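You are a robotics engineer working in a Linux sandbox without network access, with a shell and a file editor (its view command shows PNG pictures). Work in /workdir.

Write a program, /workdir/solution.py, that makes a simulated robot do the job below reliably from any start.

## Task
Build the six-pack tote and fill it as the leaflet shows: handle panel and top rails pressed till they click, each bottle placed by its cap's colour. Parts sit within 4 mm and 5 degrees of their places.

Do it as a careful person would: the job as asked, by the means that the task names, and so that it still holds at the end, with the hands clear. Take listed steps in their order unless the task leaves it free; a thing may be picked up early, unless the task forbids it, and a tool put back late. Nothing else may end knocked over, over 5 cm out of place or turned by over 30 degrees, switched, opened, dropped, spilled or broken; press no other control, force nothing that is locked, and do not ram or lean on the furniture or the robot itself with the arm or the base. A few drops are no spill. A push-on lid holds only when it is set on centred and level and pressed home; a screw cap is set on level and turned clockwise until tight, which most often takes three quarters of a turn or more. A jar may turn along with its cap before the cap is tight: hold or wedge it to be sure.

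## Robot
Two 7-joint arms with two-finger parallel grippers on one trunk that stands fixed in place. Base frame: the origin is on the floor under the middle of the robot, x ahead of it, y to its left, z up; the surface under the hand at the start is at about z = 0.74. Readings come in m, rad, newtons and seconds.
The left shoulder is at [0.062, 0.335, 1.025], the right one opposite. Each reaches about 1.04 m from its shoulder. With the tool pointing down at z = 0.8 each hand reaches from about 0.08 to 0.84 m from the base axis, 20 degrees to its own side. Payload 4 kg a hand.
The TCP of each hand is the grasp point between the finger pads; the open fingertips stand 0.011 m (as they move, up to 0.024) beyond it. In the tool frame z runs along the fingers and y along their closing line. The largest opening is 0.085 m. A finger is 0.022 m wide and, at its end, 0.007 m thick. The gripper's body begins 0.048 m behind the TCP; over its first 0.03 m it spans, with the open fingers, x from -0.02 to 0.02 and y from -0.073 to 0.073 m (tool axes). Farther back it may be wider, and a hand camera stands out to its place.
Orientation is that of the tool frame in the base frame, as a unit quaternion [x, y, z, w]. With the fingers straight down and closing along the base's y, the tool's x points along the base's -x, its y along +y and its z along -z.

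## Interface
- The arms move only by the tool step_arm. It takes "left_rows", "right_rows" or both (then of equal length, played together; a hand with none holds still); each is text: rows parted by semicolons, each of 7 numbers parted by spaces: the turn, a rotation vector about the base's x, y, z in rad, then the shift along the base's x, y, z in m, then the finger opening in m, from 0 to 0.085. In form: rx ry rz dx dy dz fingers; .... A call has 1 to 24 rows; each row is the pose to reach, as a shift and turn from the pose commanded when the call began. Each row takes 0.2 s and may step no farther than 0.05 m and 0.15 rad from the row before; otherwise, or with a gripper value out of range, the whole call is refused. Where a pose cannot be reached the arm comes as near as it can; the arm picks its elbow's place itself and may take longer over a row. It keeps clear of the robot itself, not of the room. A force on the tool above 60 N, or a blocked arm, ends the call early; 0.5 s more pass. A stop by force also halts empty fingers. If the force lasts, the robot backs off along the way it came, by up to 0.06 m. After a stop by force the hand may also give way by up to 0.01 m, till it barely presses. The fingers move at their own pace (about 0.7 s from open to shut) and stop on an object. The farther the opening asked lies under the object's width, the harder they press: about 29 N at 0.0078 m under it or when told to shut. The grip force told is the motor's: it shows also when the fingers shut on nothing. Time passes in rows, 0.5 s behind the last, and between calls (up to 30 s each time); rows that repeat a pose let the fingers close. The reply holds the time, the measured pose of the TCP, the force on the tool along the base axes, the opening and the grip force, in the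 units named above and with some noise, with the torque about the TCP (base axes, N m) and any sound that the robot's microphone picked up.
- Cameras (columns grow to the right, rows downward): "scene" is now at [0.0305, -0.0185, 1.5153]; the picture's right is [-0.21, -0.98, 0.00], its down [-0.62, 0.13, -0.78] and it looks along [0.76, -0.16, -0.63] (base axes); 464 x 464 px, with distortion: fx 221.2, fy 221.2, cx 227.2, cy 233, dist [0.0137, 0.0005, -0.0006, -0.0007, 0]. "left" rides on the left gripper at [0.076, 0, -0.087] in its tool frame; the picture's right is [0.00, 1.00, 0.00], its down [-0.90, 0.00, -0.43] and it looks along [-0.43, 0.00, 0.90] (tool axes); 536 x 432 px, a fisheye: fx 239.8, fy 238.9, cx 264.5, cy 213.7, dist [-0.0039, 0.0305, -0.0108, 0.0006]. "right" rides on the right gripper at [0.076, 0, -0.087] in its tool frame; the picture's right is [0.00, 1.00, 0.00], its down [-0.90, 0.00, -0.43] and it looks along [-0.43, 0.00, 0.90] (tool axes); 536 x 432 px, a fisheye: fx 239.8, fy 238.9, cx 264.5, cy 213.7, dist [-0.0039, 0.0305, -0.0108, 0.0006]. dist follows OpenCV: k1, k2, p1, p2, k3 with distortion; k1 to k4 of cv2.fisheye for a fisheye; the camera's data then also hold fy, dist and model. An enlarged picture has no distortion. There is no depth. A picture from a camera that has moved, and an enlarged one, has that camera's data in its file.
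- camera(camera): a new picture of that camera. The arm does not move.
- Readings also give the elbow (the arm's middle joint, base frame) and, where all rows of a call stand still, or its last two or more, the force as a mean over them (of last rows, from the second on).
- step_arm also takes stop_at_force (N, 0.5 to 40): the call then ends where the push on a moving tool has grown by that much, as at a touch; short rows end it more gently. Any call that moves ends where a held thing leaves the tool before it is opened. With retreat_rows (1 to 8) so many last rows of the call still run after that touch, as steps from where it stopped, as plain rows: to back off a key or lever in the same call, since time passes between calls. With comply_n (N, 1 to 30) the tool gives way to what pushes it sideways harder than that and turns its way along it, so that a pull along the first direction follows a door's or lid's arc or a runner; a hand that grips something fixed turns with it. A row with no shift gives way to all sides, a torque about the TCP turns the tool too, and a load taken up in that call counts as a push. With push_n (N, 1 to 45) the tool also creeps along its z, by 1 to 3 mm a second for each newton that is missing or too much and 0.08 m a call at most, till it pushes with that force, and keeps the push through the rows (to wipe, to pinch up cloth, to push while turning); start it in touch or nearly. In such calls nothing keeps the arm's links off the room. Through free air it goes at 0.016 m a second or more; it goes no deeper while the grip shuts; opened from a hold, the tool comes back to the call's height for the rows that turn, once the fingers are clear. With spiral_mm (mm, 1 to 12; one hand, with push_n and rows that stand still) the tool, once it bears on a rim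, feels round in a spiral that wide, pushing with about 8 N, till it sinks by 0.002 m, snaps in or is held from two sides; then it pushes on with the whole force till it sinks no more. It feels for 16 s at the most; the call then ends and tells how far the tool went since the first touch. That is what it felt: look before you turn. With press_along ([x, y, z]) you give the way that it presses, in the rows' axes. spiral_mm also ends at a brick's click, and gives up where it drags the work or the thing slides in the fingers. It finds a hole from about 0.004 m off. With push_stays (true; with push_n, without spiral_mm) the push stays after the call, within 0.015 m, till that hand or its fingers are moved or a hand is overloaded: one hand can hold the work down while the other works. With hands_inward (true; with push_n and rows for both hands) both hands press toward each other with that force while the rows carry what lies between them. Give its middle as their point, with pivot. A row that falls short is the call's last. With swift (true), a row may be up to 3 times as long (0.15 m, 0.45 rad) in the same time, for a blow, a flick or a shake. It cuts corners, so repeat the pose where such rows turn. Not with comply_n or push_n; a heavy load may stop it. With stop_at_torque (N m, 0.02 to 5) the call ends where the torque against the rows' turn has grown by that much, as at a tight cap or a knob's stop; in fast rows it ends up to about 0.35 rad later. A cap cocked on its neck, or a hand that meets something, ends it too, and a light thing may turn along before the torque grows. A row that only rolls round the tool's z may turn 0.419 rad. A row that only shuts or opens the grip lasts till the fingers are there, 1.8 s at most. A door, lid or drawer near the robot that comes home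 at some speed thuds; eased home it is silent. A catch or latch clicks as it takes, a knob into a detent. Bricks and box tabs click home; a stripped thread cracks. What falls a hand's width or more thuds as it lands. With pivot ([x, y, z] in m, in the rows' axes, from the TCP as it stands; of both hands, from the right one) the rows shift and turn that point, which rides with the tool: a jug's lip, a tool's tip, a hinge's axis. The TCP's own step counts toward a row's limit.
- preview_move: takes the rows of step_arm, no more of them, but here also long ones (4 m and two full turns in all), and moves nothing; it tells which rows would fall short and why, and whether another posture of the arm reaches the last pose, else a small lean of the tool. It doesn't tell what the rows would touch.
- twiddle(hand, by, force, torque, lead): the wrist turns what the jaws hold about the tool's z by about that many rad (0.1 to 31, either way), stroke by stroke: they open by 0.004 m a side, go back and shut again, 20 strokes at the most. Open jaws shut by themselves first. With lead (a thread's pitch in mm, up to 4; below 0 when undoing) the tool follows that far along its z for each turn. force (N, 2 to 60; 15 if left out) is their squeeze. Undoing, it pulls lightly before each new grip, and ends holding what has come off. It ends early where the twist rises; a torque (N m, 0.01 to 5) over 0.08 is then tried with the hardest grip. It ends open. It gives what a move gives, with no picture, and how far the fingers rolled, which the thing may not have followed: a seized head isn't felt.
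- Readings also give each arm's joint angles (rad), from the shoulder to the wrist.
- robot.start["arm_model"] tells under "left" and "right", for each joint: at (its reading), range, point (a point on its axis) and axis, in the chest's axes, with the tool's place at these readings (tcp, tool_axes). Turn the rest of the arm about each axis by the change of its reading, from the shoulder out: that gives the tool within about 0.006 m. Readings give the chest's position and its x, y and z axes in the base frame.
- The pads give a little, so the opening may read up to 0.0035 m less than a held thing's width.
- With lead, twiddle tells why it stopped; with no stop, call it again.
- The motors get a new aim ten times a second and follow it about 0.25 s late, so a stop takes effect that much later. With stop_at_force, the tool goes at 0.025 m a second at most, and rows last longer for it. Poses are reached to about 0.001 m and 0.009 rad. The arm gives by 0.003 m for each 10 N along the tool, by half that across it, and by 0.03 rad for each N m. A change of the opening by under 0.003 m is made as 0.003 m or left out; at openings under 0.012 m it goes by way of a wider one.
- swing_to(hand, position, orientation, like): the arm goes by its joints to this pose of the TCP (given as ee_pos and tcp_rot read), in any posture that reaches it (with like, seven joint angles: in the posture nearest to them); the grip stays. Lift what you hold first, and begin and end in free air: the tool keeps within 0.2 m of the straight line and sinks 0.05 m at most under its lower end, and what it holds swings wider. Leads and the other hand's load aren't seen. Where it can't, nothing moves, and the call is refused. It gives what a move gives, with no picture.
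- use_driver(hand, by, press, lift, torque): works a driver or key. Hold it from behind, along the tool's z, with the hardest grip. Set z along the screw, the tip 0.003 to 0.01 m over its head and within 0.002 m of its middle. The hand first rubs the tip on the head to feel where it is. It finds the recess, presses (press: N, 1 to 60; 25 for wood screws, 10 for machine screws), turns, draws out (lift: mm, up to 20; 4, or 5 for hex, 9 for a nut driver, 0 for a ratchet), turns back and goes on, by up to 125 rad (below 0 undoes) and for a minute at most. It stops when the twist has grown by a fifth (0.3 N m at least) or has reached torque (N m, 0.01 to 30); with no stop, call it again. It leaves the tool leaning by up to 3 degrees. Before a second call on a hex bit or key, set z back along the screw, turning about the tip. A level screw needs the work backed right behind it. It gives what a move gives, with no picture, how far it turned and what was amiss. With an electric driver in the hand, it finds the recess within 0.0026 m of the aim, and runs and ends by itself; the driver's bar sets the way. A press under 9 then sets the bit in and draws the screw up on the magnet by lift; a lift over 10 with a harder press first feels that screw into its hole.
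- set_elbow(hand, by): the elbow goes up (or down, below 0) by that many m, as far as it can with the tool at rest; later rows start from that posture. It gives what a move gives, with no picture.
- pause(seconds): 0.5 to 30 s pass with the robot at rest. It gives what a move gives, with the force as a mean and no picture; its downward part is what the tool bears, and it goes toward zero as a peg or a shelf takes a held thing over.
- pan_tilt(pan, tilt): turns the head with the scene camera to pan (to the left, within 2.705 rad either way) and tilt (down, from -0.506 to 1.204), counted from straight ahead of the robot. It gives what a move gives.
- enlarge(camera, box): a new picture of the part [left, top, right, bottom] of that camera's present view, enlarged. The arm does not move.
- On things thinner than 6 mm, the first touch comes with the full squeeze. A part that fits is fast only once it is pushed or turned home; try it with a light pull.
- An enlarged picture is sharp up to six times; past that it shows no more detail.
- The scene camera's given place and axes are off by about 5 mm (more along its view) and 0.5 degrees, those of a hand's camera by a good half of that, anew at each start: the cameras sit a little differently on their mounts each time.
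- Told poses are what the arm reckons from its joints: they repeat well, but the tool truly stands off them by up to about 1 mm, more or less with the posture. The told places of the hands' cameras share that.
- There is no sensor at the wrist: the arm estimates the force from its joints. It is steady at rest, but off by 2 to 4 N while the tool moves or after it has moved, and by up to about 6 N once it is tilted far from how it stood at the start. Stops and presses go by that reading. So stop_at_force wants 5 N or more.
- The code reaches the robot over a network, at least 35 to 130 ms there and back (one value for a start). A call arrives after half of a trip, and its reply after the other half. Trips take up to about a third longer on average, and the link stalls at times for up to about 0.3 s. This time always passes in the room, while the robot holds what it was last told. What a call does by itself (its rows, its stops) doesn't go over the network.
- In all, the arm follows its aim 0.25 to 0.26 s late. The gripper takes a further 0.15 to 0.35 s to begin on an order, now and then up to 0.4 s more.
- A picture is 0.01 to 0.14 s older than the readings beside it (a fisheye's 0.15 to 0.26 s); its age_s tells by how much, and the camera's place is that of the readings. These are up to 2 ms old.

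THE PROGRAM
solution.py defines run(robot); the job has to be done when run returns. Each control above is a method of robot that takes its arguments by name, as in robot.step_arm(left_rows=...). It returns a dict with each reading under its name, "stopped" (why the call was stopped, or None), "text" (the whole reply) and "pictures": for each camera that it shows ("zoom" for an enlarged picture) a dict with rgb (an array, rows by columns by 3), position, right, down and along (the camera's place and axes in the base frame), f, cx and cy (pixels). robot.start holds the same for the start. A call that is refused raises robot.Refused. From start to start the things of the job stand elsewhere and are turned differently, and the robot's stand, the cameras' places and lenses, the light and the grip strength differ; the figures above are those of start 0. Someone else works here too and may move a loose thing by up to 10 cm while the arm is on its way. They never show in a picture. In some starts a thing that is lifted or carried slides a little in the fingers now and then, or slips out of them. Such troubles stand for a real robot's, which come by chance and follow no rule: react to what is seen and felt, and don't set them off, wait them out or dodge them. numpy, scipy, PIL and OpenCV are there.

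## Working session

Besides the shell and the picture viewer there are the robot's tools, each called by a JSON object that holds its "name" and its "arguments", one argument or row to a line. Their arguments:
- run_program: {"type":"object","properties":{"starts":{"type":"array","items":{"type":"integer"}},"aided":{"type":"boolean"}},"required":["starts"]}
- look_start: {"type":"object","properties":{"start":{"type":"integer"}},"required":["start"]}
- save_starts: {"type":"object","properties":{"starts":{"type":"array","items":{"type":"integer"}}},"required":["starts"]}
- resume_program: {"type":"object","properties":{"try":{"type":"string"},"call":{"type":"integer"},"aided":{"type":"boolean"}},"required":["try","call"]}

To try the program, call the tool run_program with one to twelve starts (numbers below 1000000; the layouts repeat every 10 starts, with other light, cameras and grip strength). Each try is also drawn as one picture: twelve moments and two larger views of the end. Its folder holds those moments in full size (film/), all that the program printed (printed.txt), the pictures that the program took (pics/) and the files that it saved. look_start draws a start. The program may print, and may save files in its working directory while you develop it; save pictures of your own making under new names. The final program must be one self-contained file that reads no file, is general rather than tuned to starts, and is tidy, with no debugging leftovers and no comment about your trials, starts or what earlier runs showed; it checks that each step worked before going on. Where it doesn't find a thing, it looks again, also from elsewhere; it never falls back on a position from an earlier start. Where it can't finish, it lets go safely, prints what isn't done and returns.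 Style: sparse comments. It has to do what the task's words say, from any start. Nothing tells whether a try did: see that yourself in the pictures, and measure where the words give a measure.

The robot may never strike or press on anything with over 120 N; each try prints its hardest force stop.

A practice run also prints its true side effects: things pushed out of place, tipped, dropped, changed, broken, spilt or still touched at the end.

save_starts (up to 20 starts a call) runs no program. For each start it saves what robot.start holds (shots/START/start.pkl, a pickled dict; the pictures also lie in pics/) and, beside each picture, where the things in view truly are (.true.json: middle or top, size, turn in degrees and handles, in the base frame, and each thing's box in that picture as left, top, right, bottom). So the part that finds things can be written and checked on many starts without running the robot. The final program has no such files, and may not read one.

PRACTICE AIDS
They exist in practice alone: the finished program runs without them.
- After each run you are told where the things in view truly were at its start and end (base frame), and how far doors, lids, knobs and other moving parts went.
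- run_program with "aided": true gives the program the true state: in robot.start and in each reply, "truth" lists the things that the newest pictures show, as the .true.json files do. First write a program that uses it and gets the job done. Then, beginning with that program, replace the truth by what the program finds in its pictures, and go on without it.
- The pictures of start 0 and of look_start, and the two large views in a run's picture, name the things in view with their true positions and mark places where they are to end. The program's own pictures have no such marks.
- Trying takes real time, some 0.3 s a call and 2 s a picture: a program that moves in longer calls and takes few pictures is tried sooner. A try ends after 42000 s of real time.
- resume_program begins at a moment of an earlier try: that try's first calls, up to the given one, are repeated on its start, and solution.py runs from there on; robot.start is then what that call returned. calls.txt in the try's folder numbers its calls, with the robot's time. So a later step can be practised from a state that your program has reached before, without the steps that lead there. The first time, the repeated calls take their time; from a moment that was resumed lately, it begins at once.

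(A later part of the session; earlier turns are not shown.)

```bash
cd /workdir; cat src/f_plan.py
```

```text
# ---------------------------------------------------------------- the things of the job, grasps and routes

class Kind:
    """A sort of part: its thickness, the top edge by which it is taken, and how far over the floor it first meets the tote.

    Spans are places (x, z, axis, width) where the fingers can also close across its edges.
    """

    def __init__(self, name, shape, thickness, top, half_edge, entry, spans=()):
        self.name, self.shape, self.spans = name, shape, spans
        self.thickness, self.top, self.half_edge, self.entry = (x * MM for x in (thickness, top, half_edge, entry))
        self.wide, self.loose = self.thickness + np.array((12, 6) if half_edge else (24, 14)) * MM


def across(places, z, width):
    return [(x, z, 2, width) for x in sorted({*places, *(-x for x in places)})]


SLAT_SPANS = across((0, 25, 50, 75, 95), SLAT_HEIGHT / 2, SLAT_HEIGHT)
END_PANEL = Kind("end panel", END, 12, WALL, 84, TONGUE, [(x, WALL + z, 0, 20) for x in (-TENON_AT, TENON_AT) for z in (12, 14)])
CROSS_DIVIDER = Kind("divider", DIVIDER, 6, 70, 60, TONGUE, across((62.5, 66), 35, 70))
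HANDLE_PANEL = Kind("handle panel", HANDLE, 8, 205, 48, WALL, across((0, 14, 26), 194.5, 21) + [(0, -12.5, 0, 44)])
PLAIN = Kind("plain slat", PLAIN_SLAT, 6, SLAT_HEIGHT, 48, WALL, SLAT_SPANS)
NAMED = Kind("name slat", NAME_SLAT, 6, SLAT_HEIGHT, 48, WALL, SLAT_SPANS)
TOP_RAIL = Kind("top rail", RAIL, 18, RAIL_HEIGHT, 48, WALL + 12, across((0, 15, 58, 70), RAIL_HEIGHT / 2, RAIL_HEIGHT))
BOTTLES = {c: Kind(c + "-capped bottle", bottle_shape(c), 29, BOTTLE_HEIGHT, 0, WALL + RAIL_HEIGHT) for c in CAPS}
ROOMY = 8 * MM
Plan = namedtuple("Plan", "cost arm grasp start goal widths")
PAD = np.array(list(product(np.linspace(-9, 9, 5), [0], np.linspace(-12, 22, 9)))) * MM


class Thing(Body):
    """Something on the table; base is the thing that it stands in, and seat its place in the tote.

    A held part is bound for a seat once its grip suits that. Origin and trace are its last pose and picture at rest.
    """

    def __init__(self, name, pieces, T, kind=None, base=None):
        super().__init__(pieces, T)
        self.name, self.kind, self.base = name, kind, base
        self.seat, self.bound, self.origin = None, None, self.T
        self.fallen, self.fitted, self.trace = False, False, ()

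    @property
    def shape(self):
        return self.kind.shape if self.kind else self.pieces[0][0]

    @property
    def away(self):
        """How a hand comes to this thing."""
        return backed if self.fallen else raised

    @property
    def round(self):
        return self.kind in BOTTLES.values()


def part(kind, T, base=None):
    return Thing(kind.name, bottle_pieces(kind.shape.colour) if kind in BOTTLES.values() else kind.shape, T, kind, base)


def together(things, doubt=None):
    """One body made of several, in the frame of the first."""
    back = inv(things[0].T)
    return Body([(shape, back @ T) for thing in things for shape, T in thing.placed()], things[0].T, doubt)


def put(things, T):
    """Moves things as one till the first is at T."""
    change = T @ inv(things[0].T)
    for thing in things:
        thing.T = change @ thing.T


def pieces_of(things):
    return [piece for thing in things for piece in thing.placed()]


@cache
def grasps(kind):
    """Tool poses on a part, in its frame, each with a cost for how poorly it holds."""
    if kind in BOTTLES.values():
        by_neck = [(lean, z, abs(lean - 48) / 60) for lean, z in ((60, 196), (50, 195), (42, 196), (35, 197), (28, 196))]
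        by_cap = [(lean, 214, 3) for lean in (10, 25, 40, 50)]
        return [(pose((0, 0, z * MM), pointing(heading, lean)), cost)
                for heading, (lean, z, cost) in product(range(0, 360, 15), by_neck + by_cap)]
    found = []
    for heading, lean, along, depth in product((0, 180), (0, 7, 14, 21, 30, 40, 50), np.linspace(-1, 1, 13) * kind.half_edge,
                                               np.array([10, 14, 18, 26, 34]) * MM):
        tips = (24 * np.cos(lean * DEG) + 11 * np.sin(lean * DEG)) * MM
        T = pose((along, 0, kind.top + tips - depth), pointing(heading, lean))
        hold = kind.shape.holds(apply(T, PAD)).mean()
        if hold > 0.1 and depth < 0.6 * kind.top + 3 * MM and gap(hand_at(T, kind.wide), [(kind.shape, np.eye(4))]) > 3 * MM:
            found.append((T, 1.1 - 2 * min(hold, 0.55) + 6 * abs(along) + lean / 250))
    return found


@cache
def pinches(kind):
    """Tool poses all round a flat part, for when it has fallen, by the width between the fingers."""
    shape, found = kind.shape, {kind.thickness: []}
    middle = shape.skin[0].mean(0)

    def add(width, T, cost, room):
        if gap(hand_at(T, width + 12 * MM), [(shape, np.eye(4))]) > room:
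            found.setdefault(width, []).append((T, cost + 4 * np.linalg.norm(apply(T, (0, 0, 0.015)) - middle)))

    for angle, roll, share, depth in product(range(0, 360, 20), (0, 180), np.linspace(0, 1, 7), (8 * MM, 13 * MM, 24 * MM)):
        R = turn("y", angle) @ pointing(0, 0, roll)
        x, _, z = (shape.wires @ R).T
        aside = x.min() + 8 * MM + share * (np.ptp(x) - 16 * MM)
        T = pose(R @ (aside, 0, z[np.abs(x - aside) < 11 * MM].min(initial=1) + depth - 24 * MM), R)
        hold = shape.holds(apply(T, PAD)).mean()
        if hold > 0.15:
            add(kind.thickness, T, 1.1 - 2 * min(hold, 0.55), 3 * MM)
    for (x, z, axis, width), face, lean, roll in product(kind.spans, (-1, 1), (0, -10, 10, -22, 22, -35, 35), (0, 180)):
        closing, inward = np.eye(3)[axis], face * np.eye(3)[1]
        R = np.array([np.cross(closing, inward), closing, inward]).T @ turn("y", lean) @ turn("z", roll)
        tip = np.array([x, 0, z]) * MM + inward * (kind.thickness / 2 - (1.4 + 11 * abs(np.sin(lean * DEG))) * MM)
        area = min(shape.holds(apply(pose(tip, R), np.array(list(product(range(-10, 11), [side * (width / 2 - 1.5)], np.arange(-12, 0) + 0.5))) * MM)).sum()
                   for side in (-1, 1))
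        if area > 22:
            add(width * MM, backed(pose(tip, R), fingertip(width) * MM), 0.3 + 25 / area + abs(lean) / 100, 0.5 * MM)
    return found


def backed(T, distance):
    return shifted(T, -distance * T[:3, 2])


def raised(T, distance):
    return shifted(T, distance * UP)


class Stage:
    """The poses, each with a cost, that a thing may have at one end of a move, and what stands round them.

    The hand comes and goes as away tells. Without swivels, the arm's reach is not asked. Heavy things are taken with a short lever.
    """

    def __init__(self, poses, obstacles, widths, rise, swivels=(0,), away=raised, least=1.2 * MM, heavy=False):
        self.poses, self.obstacles, self.widths, self.rise, self.swivels = poses, obstacles, widths, rise, swivels
        self.away, self.least, self.heavy, self.known = away, least, heavy, {}

    def reachable(self, arm, grasp):
        if not self.swivels:
            yield from self.poses
        for (T, cost), swivel in product(self.poses, self.swivels):
            slack = arm.slack(T @ grasp, swivel)
            slack = min(slack, arm.slack(self.away(T @ grasp, self.rise), swivel)) if slack > 0 else 0
            if slack > 0:
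                cost += swivel / 100 + (self.heavy and 2500 * max(arm.stretch(T @ grasp) - 0.62, 0) ** 2)
                beyond = max(-arm.side * (T[1, 3] + 0.1) - 0.1, 0)
                yield T, cost + 1.5 * max(1 - slack / 0.04, 0) ** 2 + abs(arm.twist(T @ grasp)) / 300 + 4 * beyond

    def room(self, T, grasp):
        key = id(T), id(grasp)
            room = ROOMY
            for width, distance in zip(self.widths + self.widths[:1] * 2, (0, 0, 0.02, 0.045)):
                room = gap(hand_at(self.away(T @ grasp, distance), width), self.obstacles, room) if room > 0 else room
            self.known[key] = room, T, grasp
        return self.known[key][0]


def anywhere(obstacles=(), widths=(0,), least=0):
    """A stage in the thing's own frame."""
    return Stage([(np.eye(4), 0)], obstacles, list(widths), 0, (), backed, least)


def plans(arms, holds, first, last):
    """Arms, grasps, starts and goals for a move, the cheapest first."""
    tick, stages = count(), (last, first)
    heap = sorted((cost, next(tick), 0, arm, grasp, ()) for arm, (grasp, cost) in product(arms, holds))
    budget = len(first.known) + len(last.known) + 1200
    while heap and len(first.known) + len(last.known) < budget:
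        cost, _, done, arm, grasp, poses = heappop(heap)
        if done == 4:
            yield Plan(cost, arm, grasp, *poses[::-1], first.widths)
        elif done < 2:
            for T, extra in stages[done].reachable(arm, grasp):
                heappush(heap, (cost + extra, next(tick), done + 1, arm, grasp, poses + (T,)))
        else:
            room = stages[done - 2].room(poses[done - 2], grasp)
            if stages[done - 2].swivels and room > 0:
                room = arm.elbow_room(poses[done - 2] @ grasp, stages[done - 2].obstacles, room)
            if room > stages[done - 2].least:
                heappush(heap, (cost + 2 * (1 - room / ROOMY) ** 2 - 0.55, next(tick), done + 1, arm, grasp, poses))


def route(arm, goal, obstacles):
    """Poses by which an arm gets to a goal with room for its hand and its load, which stays low; None if there is no way."""
    plenty, tier = (0.016, 0.012) if arm.load else (0.02, 0.04)
    sags = [] if not arm.load else [0, 0.012] if arm.load.round else [0]

    def room(T):
        load = [piece for sag in sags for piece in arm.load.placed(raised(T @ arm.hold, -sag))]
        return arm.elbow_room(T, obstacles, gap(hand_at(T, max(arm.opening, arm.width)) + load, obstacles, plenty))

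    def spare(stops, floor):
        least = plenty
        legs = [arm.way(A, B, np.linspace(0, 1, int(arm.length(A, B) / 0.02) + 2)[1:]) for A, B in zip(stops, stops[1:])]
        poses = [T for leg in legs for T in leg]
        if min(slack(T) for T in poses) < reach:
            return -1
        for i in np.random.default_rng(0).permutation(len(poses)):
            T = poses[i]
            allowed = min(tight + 0.1 * np.linalg.norm((T - end)[:2, 3]) for tight, end in ends)
            least = min(least, room(T) + max(plenty - allowed, 0))
            if least <= floor:
                break
        return least

    def over(T, height, pull):
        T = pose((*T[:2, 3], max(height, T[2, 3])), T[:3, :3])
        for _ in range(15):
            if arm.posture(T)[0] < LONGEST - 0.005:
                break
            T = shifted(T, 0.01 * pull)
        return T

    def slack(T):
        return max(arm.slack(T, swivel) for swivel in swivels)

    def hug(stops):
        """The same way, with its rise put off for as long as that saves height."""
        ground, A, B = stops[:3]
        poses, best, most = arm.way(A, B, np.linspace(0, 1, int(arm.length(A, B) / 0.015) + 2)), [A], 0.08
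        for drop in np.arange((A - ground)[2, 3], 0.025, -tier):
            lower = [raised(T, -drop) for T in poses]
            free = next((i for i, T in enumerate(lower) if room(T) < 0.85 * plenty or slack(T) < reach), len(poses)) - 1
            if free * drop > most:
                best, most = [lower[0], lower[free], poses[free]], free * drop
        return [ground] + best + stops[2:]

    def at_height(height):
        """Straight ways and bent ones; a load may also turn early or late, and does not swerve toward the table's edge."""
        for pull in (0, -30 * arm.side, 30 * arm.side):
            A, B = (over(T, height, turn("z", pull) @ (-1, 0, 0)) for T in (start, goal))
            yield [A, B, goal]
            middle = (A + B)[:2, 3] / 2
            places = [middle + (ahead, 0) for ahead in (-0.08, 0.08)]
            if arm.load:
                places = [np.maximum(place, (min(A[0, 3], B[0, 3]), -1)) for place in [middle] + places] + [(A[0, 3], B[1, 3]), (B[0, 3], A[1, 3])]
            for T, place in product(arm.way(A, B, (0.5, 0, 1) if arm.load else [0.5]), places) if not pull else ():
                yield [A, over(pose((*place, (A + B)[2, 3] / 2), T[:3, :3]), height, -np.eye(3)[0]), B, goal]

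    def by_joints():
        """Ways on which the wrist's joints turn evenly, for where a straight one would leave their range."""
        rng = np.random.default_rng(0)
        for lift in np.linspace(0, 0.3, 60):
            swivel = max(swivels)
            a, b = (np.r_[arm.wrist(T), arm.posture(T, swivel)[2][4:]] for T in (start, goal))
            a, b, c, d = a, *(q + np.r_[lift * (UP - rng.random() * unit(q[:3] - arm.shoulder)), 0, 0, 0] for q in (a, b)), b
            middle = (b + c) / 2 + lift * rng.normal(size=6) * (0.3, 0.3, 0.1, 1, 1, 1)
            steps = [q for p, r in zip((a, b, middle, c), (b, middle, c, d))
                     for q in np.linspace(p, r, int(np.abs(r - p) @ (5, 5, 5, 1.5, 1.5, 0.7)) + 2)[1:]]
            yield [arm.tool(q[:3], *q[3:], swivel) for q in steps[:-1]] + [goal]

    def by_chance():
        """Ways found by growing a tree of free legs from each end, toward ever higher places picked by chance."""
        rng, trees = np.random.default_rng(0), ([[start]], [[goal]])
        for most in np.linspace(0.1, 0.35, 700):
            share = np.clip(rng.uniform(-0.15, 1.15), 0, 1)
            T = arm.way(start, goal, [share])[0]
            if 0 < share < 1:
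                T[:2, 3] += rng.normal(size=2) * 0.07
                T[0, 3] = max(T[0, 3], min(start[0, 3], goal[0, 3]) - 0.02)
                T[:3, :3] = arm.way(start, goal, [np.clip(share + rng.normal() / 3, 0, 1)])[0][:3, :3]
            T = over(T, T[2, 3] + most * rng.random(), -np.eye(3)[0])
            nearest = [sorted(tree, key=lambda way: np.abs(way[-1] - T).sum(0) @ (0.1, 0.1, 0.1, 1))[:2] for tree in trees]
            legs = [next(([way + [T]] for way in ways if free([way[-1], T])), []) for ways in nearest]
            for tree, leg in zip(trees, legs):
                tree += leg
            if all(legs):
                stops = legs[0][0] + legs[1][0][-2::-1]
                for i in range(len(stops) - 2, 0, -1):
                    if free([stops[i - 1], stops[i + 1]]):
                        del stops[i]
                yield stops[1:]

    def free(stops):
        return spare(stops, 0.6 * plenty) > 0.6 * plenty

    def tidy(stops):
        return [B for A, B in zip([start] + stops, stops) if B is goal or max(apart(A, B)) > 1]

    start = arm.aim
    swivels = {0, arm.swivel(start), arm.swivel(goal)}
    reach = min(0, slack(start), slack(goal)) - 4 * MM
    ends = [(room(T), T) for T in (start, goal)]
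    if ends[1][0] < -2 * MM:
        return None
    ways = chain([[goal]], *map(at_height, min(start[2, 3], goal[2, 3]) + np.arange(0, 0.45, tier)))
    best, most = None, 0.002
    for stops in ways:
        least = spare([start] + tidy(stops), most)
        if least > most:
            best, most = stops, least
            if least > 0.85 * plenty:
                break
    if not best:
        return next((tidy(stops) for stops in chain(by_joints(), by_chance()) if free([start] + tidy(stops))), None)
    if arm.load and len(best) > 2:
        lower = hug(hug([start] + best)[::-1])[::-1][1:]
        if spare([start] + tidy(lower), 0.9 * most) > 0.9 * most:
            best = lower
    return tidy(best)


def midair(holds, load, obstacles, level):
    """A cost and a pose for a part in the air at which two arms, each given with its grasp, reach it; None if there is none."""
    middle = np.mean([grasp[:3, 3] for _, grasp in holds], 0)

    def at(R, place):
        return pose(place, R) @ pose(-middle)

    def ease(T):
        return min(arm.slack(backed(T @ grasp, distance)) for arm, grasp in holds for distance in (0, 0.07))

    turns = Rotation.random(3000, random_state=0).as_matrix()
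    for _, grasp in holds:
        tilts = (turns @ grasp[:3, :3])[:, 2]
        turns = turns[(tilts[:, 2] < -0.05) & (np.abs(tilts[:, 1]) < 0.85)]
    turns = sorted(turns, key=lambda R: -ease(at(R, (0.6, 0, level + 0.2))))[:12]
    options = [(3 * height - 25 * min(ease(T), 0.045) + 3 * abs(x - 0.66), T)
               for R, x, y, height in product(turns, (0.54, 0.6, 0.66, 0.72), (-0.2, -0.1, 0, 0.1), (0.12, 0.18, 0.24, 0.3))
               for T in [at(R, (x, y, level + height))] if ease(T) > 0.01]
    for cost, T in sorted(options, key=lambda option: option[0])[:150]:
        a, b = (arm.pieces(T @ grasp) for arm, grasp in holds)
        if gap(a + b + load.placed(T), obstacles) > 0.025 and min(gap(a[2:], b), gap(a, b[2:])) > 0.01:
            return cost + 1, T
```

```bash
cd /workdir; cat src/g_bench.py
```

```text
# ---------------------------------------------------------------- knowing where things are

ON_TABLE = spread(5, 5, 0.5, 0.1, 0.1, 3)
IN_RACK = spread(3, 0.7, 0.4, 0.6, 0.2, 0.4)
ANYHOW = spread(5, 5, 5, 4, 4, 4)
CAMERA_DOUBT = spread(0.6, 0.6, 0.8, 0.12, 0.12, 0.12)


def merit(body):
    """How well a fit explains the pictures."""
    return body.seen * (body.support - 0.45)


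def lengthwise(T):
    """Guesses along a part, as its long edges match also where it is off that way."""
    return [T @ pose((x * MM, 0, 0)) for x in (0, -8, 8, -16, 16, -24, 24)]


class Bench:
    def __init__(self, robot):
        self.robot = robot
        self.arms = {name: Arm(robot, name) for name in HANDS}
        self.eyes = Eyes(robot, self.arms)
        self.things, self.lost, self.height = [], [], 0.74
        self.rng = np.random.default_rng(0)

    def family(self, thing):
        root = thing.base or thing
        return [root] + [t for t in self.things if t.base is root]

    def around(self, *but):
        """The table and everything on it or held over it, but for these things."""
        return pieces_of(t for t in self.things if t not in but) + [(self.table, flat(0, 0, self.height - 5 * MM))]

    def other(self, arm):
        return next(a for a in self.arms.values() if a is not arm)

    def on_table(self, points, margin):
        return np.array([cv2.pointPolygonTest(self.rim, (float(p[0]), float(p[1])), True) > margin for p in points])

    def travel(self, arm, goal, speed=0.04):
        other = self.other(arm)
        if arm.swivel(goal) and not arm.load and not arm.swivel(arm.aim):
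            self.park(other)
            self.park(arm)
            arm.swing(pose((*goal[:2, 3], self.height + 0.34), goal[:3, :3]), OUTWARD)
        stops = route(arm, goal, self.around(arm.load) + other.pieces())
        if not stops and not other.resting:
            self.travel(other, other.rest)
            stops = route(arm, goal, self.around(arm.load) + other.pieces())
        if not stops:
            raise Trouble(f"the {arm.name} arm has no free way")
        for stop in stops:
            stopped = arm.move(stop, speed=speed)
            if not stopped and not arm.arrived:
                note("missed", arm.name, apart(arm.T, stop), stop, arm.q)
                stopped = arm.send([stop] * 3)
            if stopped or not arm.arrived:
                arm.aim = arm.T
                raise Trouble(f"the {arm.name} arm did not arrive: {stopped}")
            arm.raise_elbow()

    def park(self, arm):
        if not arm.resting:
            try:
                self.travel(arm, arm.rest)
            except Trouble:
                self.withdraw(arm)
        if arm.wound:
            arm.swing(arm.rest)

    def withdraw(self, arm):
        """Lifts a hand that has no straight way back well over everything, and swings it to rest."""
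        arm.move(shifted(arm.aim, 0.03 * UP), speed=0.01, stop_at_force=10)
        for _ in range(8):
            if arm.T[2, 3] < self.height + 0.36:
                arm.move(shifted(arm.aim, (-0.01 * (arm.T[0, 3] > 0.6), 0, 0.05)), speed=0.02, stop_at_force=10)
        arm.swing(arm.rest)

    def park_free(self):
        for arm in self.arms.values():
            if not arm.load:
                self.park(arm)

    def peer(self, arm, point, heading, lean, distance):
        """Points a hand's camera at a place, from as near to this direction as the arm has room for."""
        T = backed(pose(point, pointing(heading, lean)), distance)
        while arm.posture(T)[0] > LONGEST - 0.02:
            T = shifted(T, -0.01 * unit((arm.wrist(T) - arm.shoulder) * (1, 1, 0)))
        while gap(hand_at(T, WIDE), self.around(), 0.04) < 0.035:
            T = shifted(T, (-0.005, 0, 0.01))
        self.travel(arm, T)

    def find_table(self):
        view = self.eyes.look("scene")
        places = grid(np.array([0.8, 0]), 0.96, 0.012)
        points = np.c_[places, np.full(len(places), self.height)][np.abs(places[:, 0] - 0.8) < 0.5]
        self.eyes.balance(view, points)
        pixels = view.project(points)
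        blue = (view.likeness(view.colours(pixels), "table") > 0.5) & view.inside(pixels)
        mask = cv2.morphologyEx(blue.reshape(-1, 161).astype(np.uint8), cv2.MORPH_OPEN, np.ones((3, 3)))
        count, labels, stats, _ = cv2.connectedComponentsWithStats(cv2.dilate(mask, np.ones((5, 5))))
        if count < 2:
            raise Trouble("the table is not in view")
        top = points[(labels * mask).ravel() == 1 + stats[1:, cv2.CC_STAT_AREA].argmax()]
        self.rim = cv2.boxPoints(cv2.minAreaRect(top[:, :2].astype(np.float32)))
        self.table = Shape("table").solid([(*corner / MM, z) for corner in self.rim for z in (-40, 0)])
        self.top = points[self.on_table(points, 0.01)]

    def overview(self):
        corners = apply(flat(0, 0, self.height), self.table.hull)
        return self.eyes.look("scene", np.vstack([corners, corners + 0.15 * UP]))

    def seek(self, things, view, places, others):
        """Searches a view for things that move as one; tells how well they match."""
        body = Body(LEAFLET_FOOT, things[0].T) if things[0].pieces is LEAFLET else together(things)
        period = 1 if things[0].round else 360 if len(things) > 1 else 84 if body.pieces is LEAFLET_FOOT else 180
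        yaws = yaw_of(body.T) + np.arange(-period / 2, period / 2, 6) + (period == 1) / 2
        match = search(body, view, places, yaws, others)
        put(things, body.T)
        return match

    def measure(self, things, views, doubt=ON_TABLE, reach=(6, 2, 1.2)):
        """Fits things that move as one; tells what share of their edges is found."""
        def fitted(T, view_doubt=None):
            body = Body(together(things).pieces, T, doubt * (1, 1, 1, 1, 1, 0.001) if things[0].round else doubt)
            return fit(views, [body], self.around(*things), reach, view_doubt if len(views) > 1 else None)[0]

        body = fitted(things[0].T, CAMERA_DOUBT)
        if body.support < 0.85 and things[0].kind and not things[0].round and not things[0].fallen:
            other = max(map(fitted, lengthwise(things[0].T)), key=merit)
            if other.support > body.support + 0.1 and merit(other) > merit(body):
                note("LENGTHWISE", things[0].name, body.support, other.support, offset(things[0].T, other.T) / spread(1, 1, 1, 1, 1, 1))
                body = fitted(other.T, CAMERA_DOUBT)
        if body.support > 0.4:
            put(things, body.T)
        return body.support * (body.seen > 15)

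    def locate(self, thing):
        """Finds a thing afresh with the scene camera, near where it last was."""
        things = self.family(thing)
        corners = together(things).corners()
        view = self.eyes.look("scene", corners, 0.04)
        before = things[0].T
        best = self.measure(things, [view], reach=(12, 4, 1.5)), things[0].T
        if best[0] < 0.75:
            places = grid(before[:3, 3], 0.132, 0.012)
            view = self.eyes.look("scene", corners, 0.14)
            if self.seek(things, view, places[self.on_table(places, 0)], self.around(*things)[:-1]) > 0.3:
                support = self.measure(things, [self.eyes.look("scene", together(things).corners(), 0.02)])
                best = max(best, (support, things[0].T), key=lambda pair: pair[0])
        if best[0] < 0.8:
            note("located", things[0].name, best[0], best[1])
        put(things, best[1] if best[0] > 0.55 else before)
        return best[0] > 0.55

    def viewpoints(self):
        """Views of the table: from the head, then from each free hand."""
        yield self.overview()
        x, y, z = self.top.mean(0)
        for arm in self.arms.values():
            for aside, heading in ((0.4, 0), (0.1, -30)) if not arm.load else ():
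                self.travel(arm, pose((x - 0.18, y + aside * arm.side, z + 0.4), pointing(heading * arm.side, 45)))
                yield self.eyes.look(arm.name)
            self.park_free()

    def hunt(self, things):
        """Searches the whole table for things that move as one."""
        before = things[0].T
        for view in self.viewpoints():
            if self.seek(things, view, self.taken(view), self.around(*things)[:-1]) > 0.3:
                if self.measure(things, [self.eyes.look(view.camera, together(things).corners(), 0.03)], reach=(12, 4, 1.5)) > 0.6:
                    note("hunted", things[0].name, view.camera, things[0].T)
                    return True
        put(things, before)
        return False

    def taken(self, view):
        """The places on the table where a view shows something else than its top."""
        pixels = view.project(self.top)
        return self.top[(view.likeness(view.colours(pixels), "table") < 0.5) & view.inside(pixels), :2]

    def find(self, thing):
        self.park_free()
        if not (self.locate(thing) or self.hunt(self.family(thing))):
            raise Trouble(f"the {thing.name} is not to be seen")

    def match(self, thing, views, guesses, least=25):
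        """Fits a part from several guesses of its pose and takes the best; tells what share of its edges is found."""
        def best_of(poses):
            bodies = [Body(thing.placed(inv(middle)), T, ANYHOW * (1, 1, 1, 1, 1, 0.001 if thing.round else 1)) for T in poses]
            marks = [merit(fit(views, [body], self.around(thing), (10, 3, 1.2))[0]) for body in bodies]
            note("marks", np.sort(np.round(marks))[::-1][:5], np.argmax(marks))
            return next(body for body, mark in zip(bodies, marks) if mark >= max(marks) - 0.04 * abs(max(marks)))

        middle = pose(thing.shape.ball[0])
        best = best_of([T @ middle for T in guesses])
        if best.support < 0.85 and not thing.round:
            best = best_of(lengthwise(best.T))
        note("match", thing.name, best.support, best.seen, best.T)
        if best.support > 0.55 and best.seen > least:
            thing.T = best.T @ inv(middle)
            return best.support
        return 0

    def settle(self, thing, views):
        """Takes a part that is found nearly flat on a level top to lie exactly on it."""
        T = levelled(thing.T, thing.shape.ball[0])
        points = apply(T, (thing.shape.skin[0] - thing.shape.ball[0]) * (0.9, 0, 0.85) + thing.shape.ball[0])
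        depths = Relief(self.around(thing), self.height).rise(points[:, None]) + thing.shape.hull[:, 1].max()
        if abs(thing.T[2, 1]) > 0.998 and abs(depths.max()) < 4 * MM and np.median(depths) > depths.max() - MM and not thing.round:
            thing.T = raised(T, depths.max())
            self.measure([thing], views, spread(2, 0.2, 2, 0.1, 1, 0.1), (2, 1.2))

    def read_name(self, slat, views):
        """Turns the pose of a name slat over if its lettering, whose small letters lie below the middle, is upside down."""
        upright = 0
        for view in views:
            eye = apply(inv(slat.T), view.T[:3, 3])
            rows = apply(slat.T, np.array([[(x, 3 * np.sign(eye[1]), 16 + side * z) for x in range(-60, 61, 2) for z in (4.5, 6)]
                                           for side in (-1, 1)]) * MM)
            shown = np.all([view.inside(view.project(row)) & ~hidden(view.T[:3, 3], row, self.around(slat) + view.blockers, MM)
                            for row in rows], 0)
            low, high = (view.colours(view.project(rows))[..., 0] * shown).sum(1) + 300
            upright += (low - high) / (low + high) * max(abs(unit(eye)[1]) - 0.3, 0)
        note("lettering", upright)
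        if upright < -0.03:
            slat.T = tilted(slat.T, slat.shape.ball[0], 180)

    def lose(self, thing):
        thing.base = thing.seat = thing.bound = None
        thing.fallen, thing.fitted = True, False
        self.things.remove(thing)
        self.lost.append(thing)

    def track(self, thing):
        """Finds how a part has come to rest after a fall."""
        shape, known, overview, fell_at = thing.shape, self.around(), self.overview(), thing.T
        relief, views = Relief(known, self.height), []
        likely = [thing.origin] + landings(shape, fell_at, relief)
        for heading, lean, trace in ((45, 22, thing.trace), (0, 40, thing.trace), (90, 15, ())):
            clues = [Clues(overview, shape.colour, known, *trace)] + [Clues(view, shape.colour, known) for view in views]
            guess = rummage(shape, clues, relief, self.rng, likely)[:1]
            spot = apply(guess[0] if guess and coverage(shape, clues, guess) > 4e-4 else fell_at, shape.ball[0])
            spot[2] = min(spot[2], self.height + 0.06)
            box = spot + np.array(list(product((-0.13, 0.13), (-0.13, 0.13), (-0.03, 0.06))))
            fresh = [self.eyes.look("scene", box)]
            for arm in self.arms.values():
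                with suppress(Trouble):
                    self.peer(arm, spot, -heading * arm.side, lean, 0.22)
                    fresh.append(self.eyes.look(arm.name, box))
                self.park(arm)
            clues += [Clues(view, shape.colour, known) for view in fresh]
            views += fresh
            guesses = [T @ flip for T in rummage(shape, clues, relief, self.rng, likely) for flip in shape.unlike]
            support = self.match(thing, views, likely + guesses, 80)
            if support > 0.8 or support > 0.65 and coverage(shape, clues, [thing.T]) > 8e-4:
                self.match(thing, views, [thing.T @ flip for flip in shape.unlike])
                self.settle(thing, views)
                note("TRACKED", thing.name, thing.T, coverage(shape, clues, [thing.T]) * 1e4)
                thing.T = max((thing.T @ flip for flip in shape.flips[0]), key=lambda T: T[2, 2])
                if thing.kind is NAMED:
                    self.read_name(thing, views)
                if (thing.kind is TOP_RAIL or thing.round) and thing.T[2, 2] > 0.995 and thing.T[2, 3] < self.height + 4 * MM:
                    thing.T, thing.fallen = flat(*thing.T[:2, 3], self.height, yaw_of(thing.T)), False
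                self.lost.remove(thing)
                return self.things.append(thing)
            thing.T = fell_at
        raise Trouble(f"the {thing.name} is not to be seen")

    def review(self):
        """Looks whether the things still stand where they did, and finds those that do not."""
        self.park_free()
        if self.lost:
            self.locate(self.floor)
            tote = self.family(self.floor)
            view = self.eyes.look("scene", together(tote).corners())
            locked = any(thing.kind is HANDLE_PANEL and thing.fitted for thing in tote)
            for thing in () if locked else tote[1:]:
                body = Body(thing.pieces, thing.T, spread(1.5, 1.5, 1, 1, 1, 1))
                fit([view], [body], self.around(thing), (4, 1.5), spacing=4)
                note("still", thing.name, body.support, body.seen)
                if body.support < 0.3 and body.seen > 60:
                    self.lose(thing)
        view = self.overview()
        for thing in self.at_rest():
            if not thing.base:
                things = self.family(thing)
                body = together(things, ON_TABLE * 0.3)
                fit([view], [body], self.around(*things), (2,), spacing=3)
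                if body.support < 0.72 and body.seen > 25:
                    if not self.locate(thing) and thing.kind and body.support < 0.4:
                        self.lose(thing)
                    if thing in self.lost or apart(thing.origin, thing.T)[0] > 5:
                        note("MOVED", thing.name, thing in self.lost, body.support, thing.origin, thing.T)
        for thing in self.lost[:]:
            self.track(thing)
        for thing in self.at_rest():
            thing.origin, thing.trace = thing.T, (view, thing.placed())

    def at_rest(self):
        return [t for t in self.things if not t.fallen and all(t is not arm.load for arm in self.arms.values())]

    def read_cap(self, bottle):
        rim = apply(bottle.T, [about(2, a) @ (r * MM, 0, z * MM) for a in np.arange(16) * np.pi / 8 for r, z in ((9, 228), (14, 226))])
        view = self.eyes.look("scene", rim)
        r, g, b = np.log(view.colours(view.project(rim)) / view.white + 4).mean(0)
        hues = {"yellow": (r + g) / 2 - b, "red": 1.3 * (r - g), "blue": b - r}
        bottle.kind = BOTTLES[max(hues, key=hues.get)]
        if bottle.name != bottle.kind.name or sorted(hues.values())[1] > 0.7 * max(hues.values()):
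            note("CAP", bottle.name, hues)
        bottle.name, bottle.pieces = bottle.kind.name, bottle_pieces(bottle.shape.colour)

    def survey(self):
        self.things = []
        for arm in self.arms.values():
            arm.send([shifted(arm.aim, s * ((0.42, 0.3 * arm.side, 1.15) - arm.aim[:3, 3])) for s in np.linspace(0, 1, 15)[1:]])
            arm.swing(arm.rest)
        self.find_table()
        x, y, z = self.top.mean(0) - self.eyes.place("scene")[:3, 3]
        self.robot.pan_tilt(pan=np.arctan2(y, x), tilt=np.arctan2(-z, np.hypot(x, y)))
        self.find_table()

        def rack(name, shape, kinds, pitch, foot):
            base = Thing(name, shape, level)
            return [base] + [part(kind, level @ flat(0, (i - (len(kinds) - 1) / 2) * pitch, foot, 0), base)
                             for i, kind in enumerate(kinds)]

        level = flat(*self.top.mean(0))
        self.floor = Thing("floor", FLOOR, shifted(level, FLOOR_HEIGHT * MM * UP))
        self.leaflet = Thing("leaflet", LEAFLET, level)
        groups = [[self.floor], [self.leaflet],
                  rack("panel rack", PANEL_RACK, [CROSS_DIVIDER] * 2 + [END_PANEL] * 2 + [HANDLE_PANEL], 0.038, 0.018),
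                  rack("slat rack", SLAT_RACK, [PLAIN] * 2 + [NAMED] * 2 + [PLAIN] * 2, 0.034, 0.006)]
        groups += [[part(kind, level)] for kind in 2 * list(BOTTLES.values()) + 2 * [TOP_RAIL]]
        view = self.overview()
        for things in groups:
            if self.seek(things, view, self.taken(view), pieces_of(self.things)) < 0.3 and not self.hunt(things):
                raise Trouble(f"a {things[0].name} is not to be seen")
            self.things += things
        self.floor.T = self.floor.T @ flat(0, 0, 0, wrap(yaw_of(self.floor.T), 180) - yaw_of(self.floor.T))
        self.calibrate()
        for thing, *_ in groups:
            self.find(thing)
            if thing.round:
                self.read_cap(thing)

    def calibrate(self):
        """Looks at the floor from several sides to learn how the cameras sit on their mounts."""
        sightings = []

        def sight(view):
            self.eyes.balance(view, self.top)
            body = Body(FLOOR, self.floor.T, spread(10, 10, 8, 1, 1, 2))
            fit([view], [body], self.around(self.floor), (20, 6, 2, 1.2))
            if body.support > 0.6 and body.seen > 40:
                sightings.append((view, body))

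        sight(self.eyes.look("scene", self.floor.corners(), 0.03))
        seen_from = self.eyes.place("scene")
        for arm in self.arms.values():
            for heading, lean, height in ((20 * arm.side - 20, 45, 0.14), (-95 * arm.side, 25, 0.17), (-20 * arm.side, 10, 0.17)):
                self.peer(arm, self.floor.T[:3, 3], heading, lean, height)
                sight(self.eyes.look(arm.name))
            self.park(arm)
        if any(sum(view.camera == name for view, _ in sightings) < 2 for name in HANDS):
            raise Trouble("the hand cameras do not find the floor")
        T = self.eyes.calibrate(sightings, self.floor.T)
        self.height = T[2, 3] - FLOOR_HEIGHT * MM
        change = self.eyes.place("scene") @ inv(seen_from)
        for thing in self.things:
            if not thing.base:
                to = change @ thing.T
                put(self.family(thing), flat(*to[:2, 3], self.height, yaw_of(to)))
        self.rim = apply(change, np.c_[self.rim, np.full(4, self.height)])[:, :2].astype(np.float32)
        self.floor.T = flat(*T[:3, 3], yaw_of(T))
        note("calibrated", self.floor.T, *[np.r_[m[:3] / MM, m[3:] / DEG] for m in self.eyes.mount.values()])

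    def read_leaflet(self):
        """The cap colours of the plan from above, far row first, each row from the left."""
        for _ in range(3):
            spots = apply(self.leaflet.T @ LEANING, [(x * MM, 0, z * MM) for z in (61.6, 30.2) for x in (-97.5, -125.7, -154)])
            view = self.eyes.look("scene", spots, 0.04)
            maps = np.dstack([cv2.GaussianBlur(view.likeness(view.image, c), (0, 0), 2) for c in CAPS])
            shifts = grid(np.zeros(2), 30, 2)
            marks = view.colours(view.project(spots) + shifts[:, None], maps)
            marks = marks[marks.max(2).sum(1).argmax()]
            colours = [CAPS[i] for i in marks.argmax(1)]
            note("leaflet", colours, marks.max(1))
            if marks.max(1).min() > 0.3 and sorted(colours) == sorted(2 * CAPS):
                return colours
            self.locate(self.leaflet)
        raise Trouble("the leaflet cannot be read")
```

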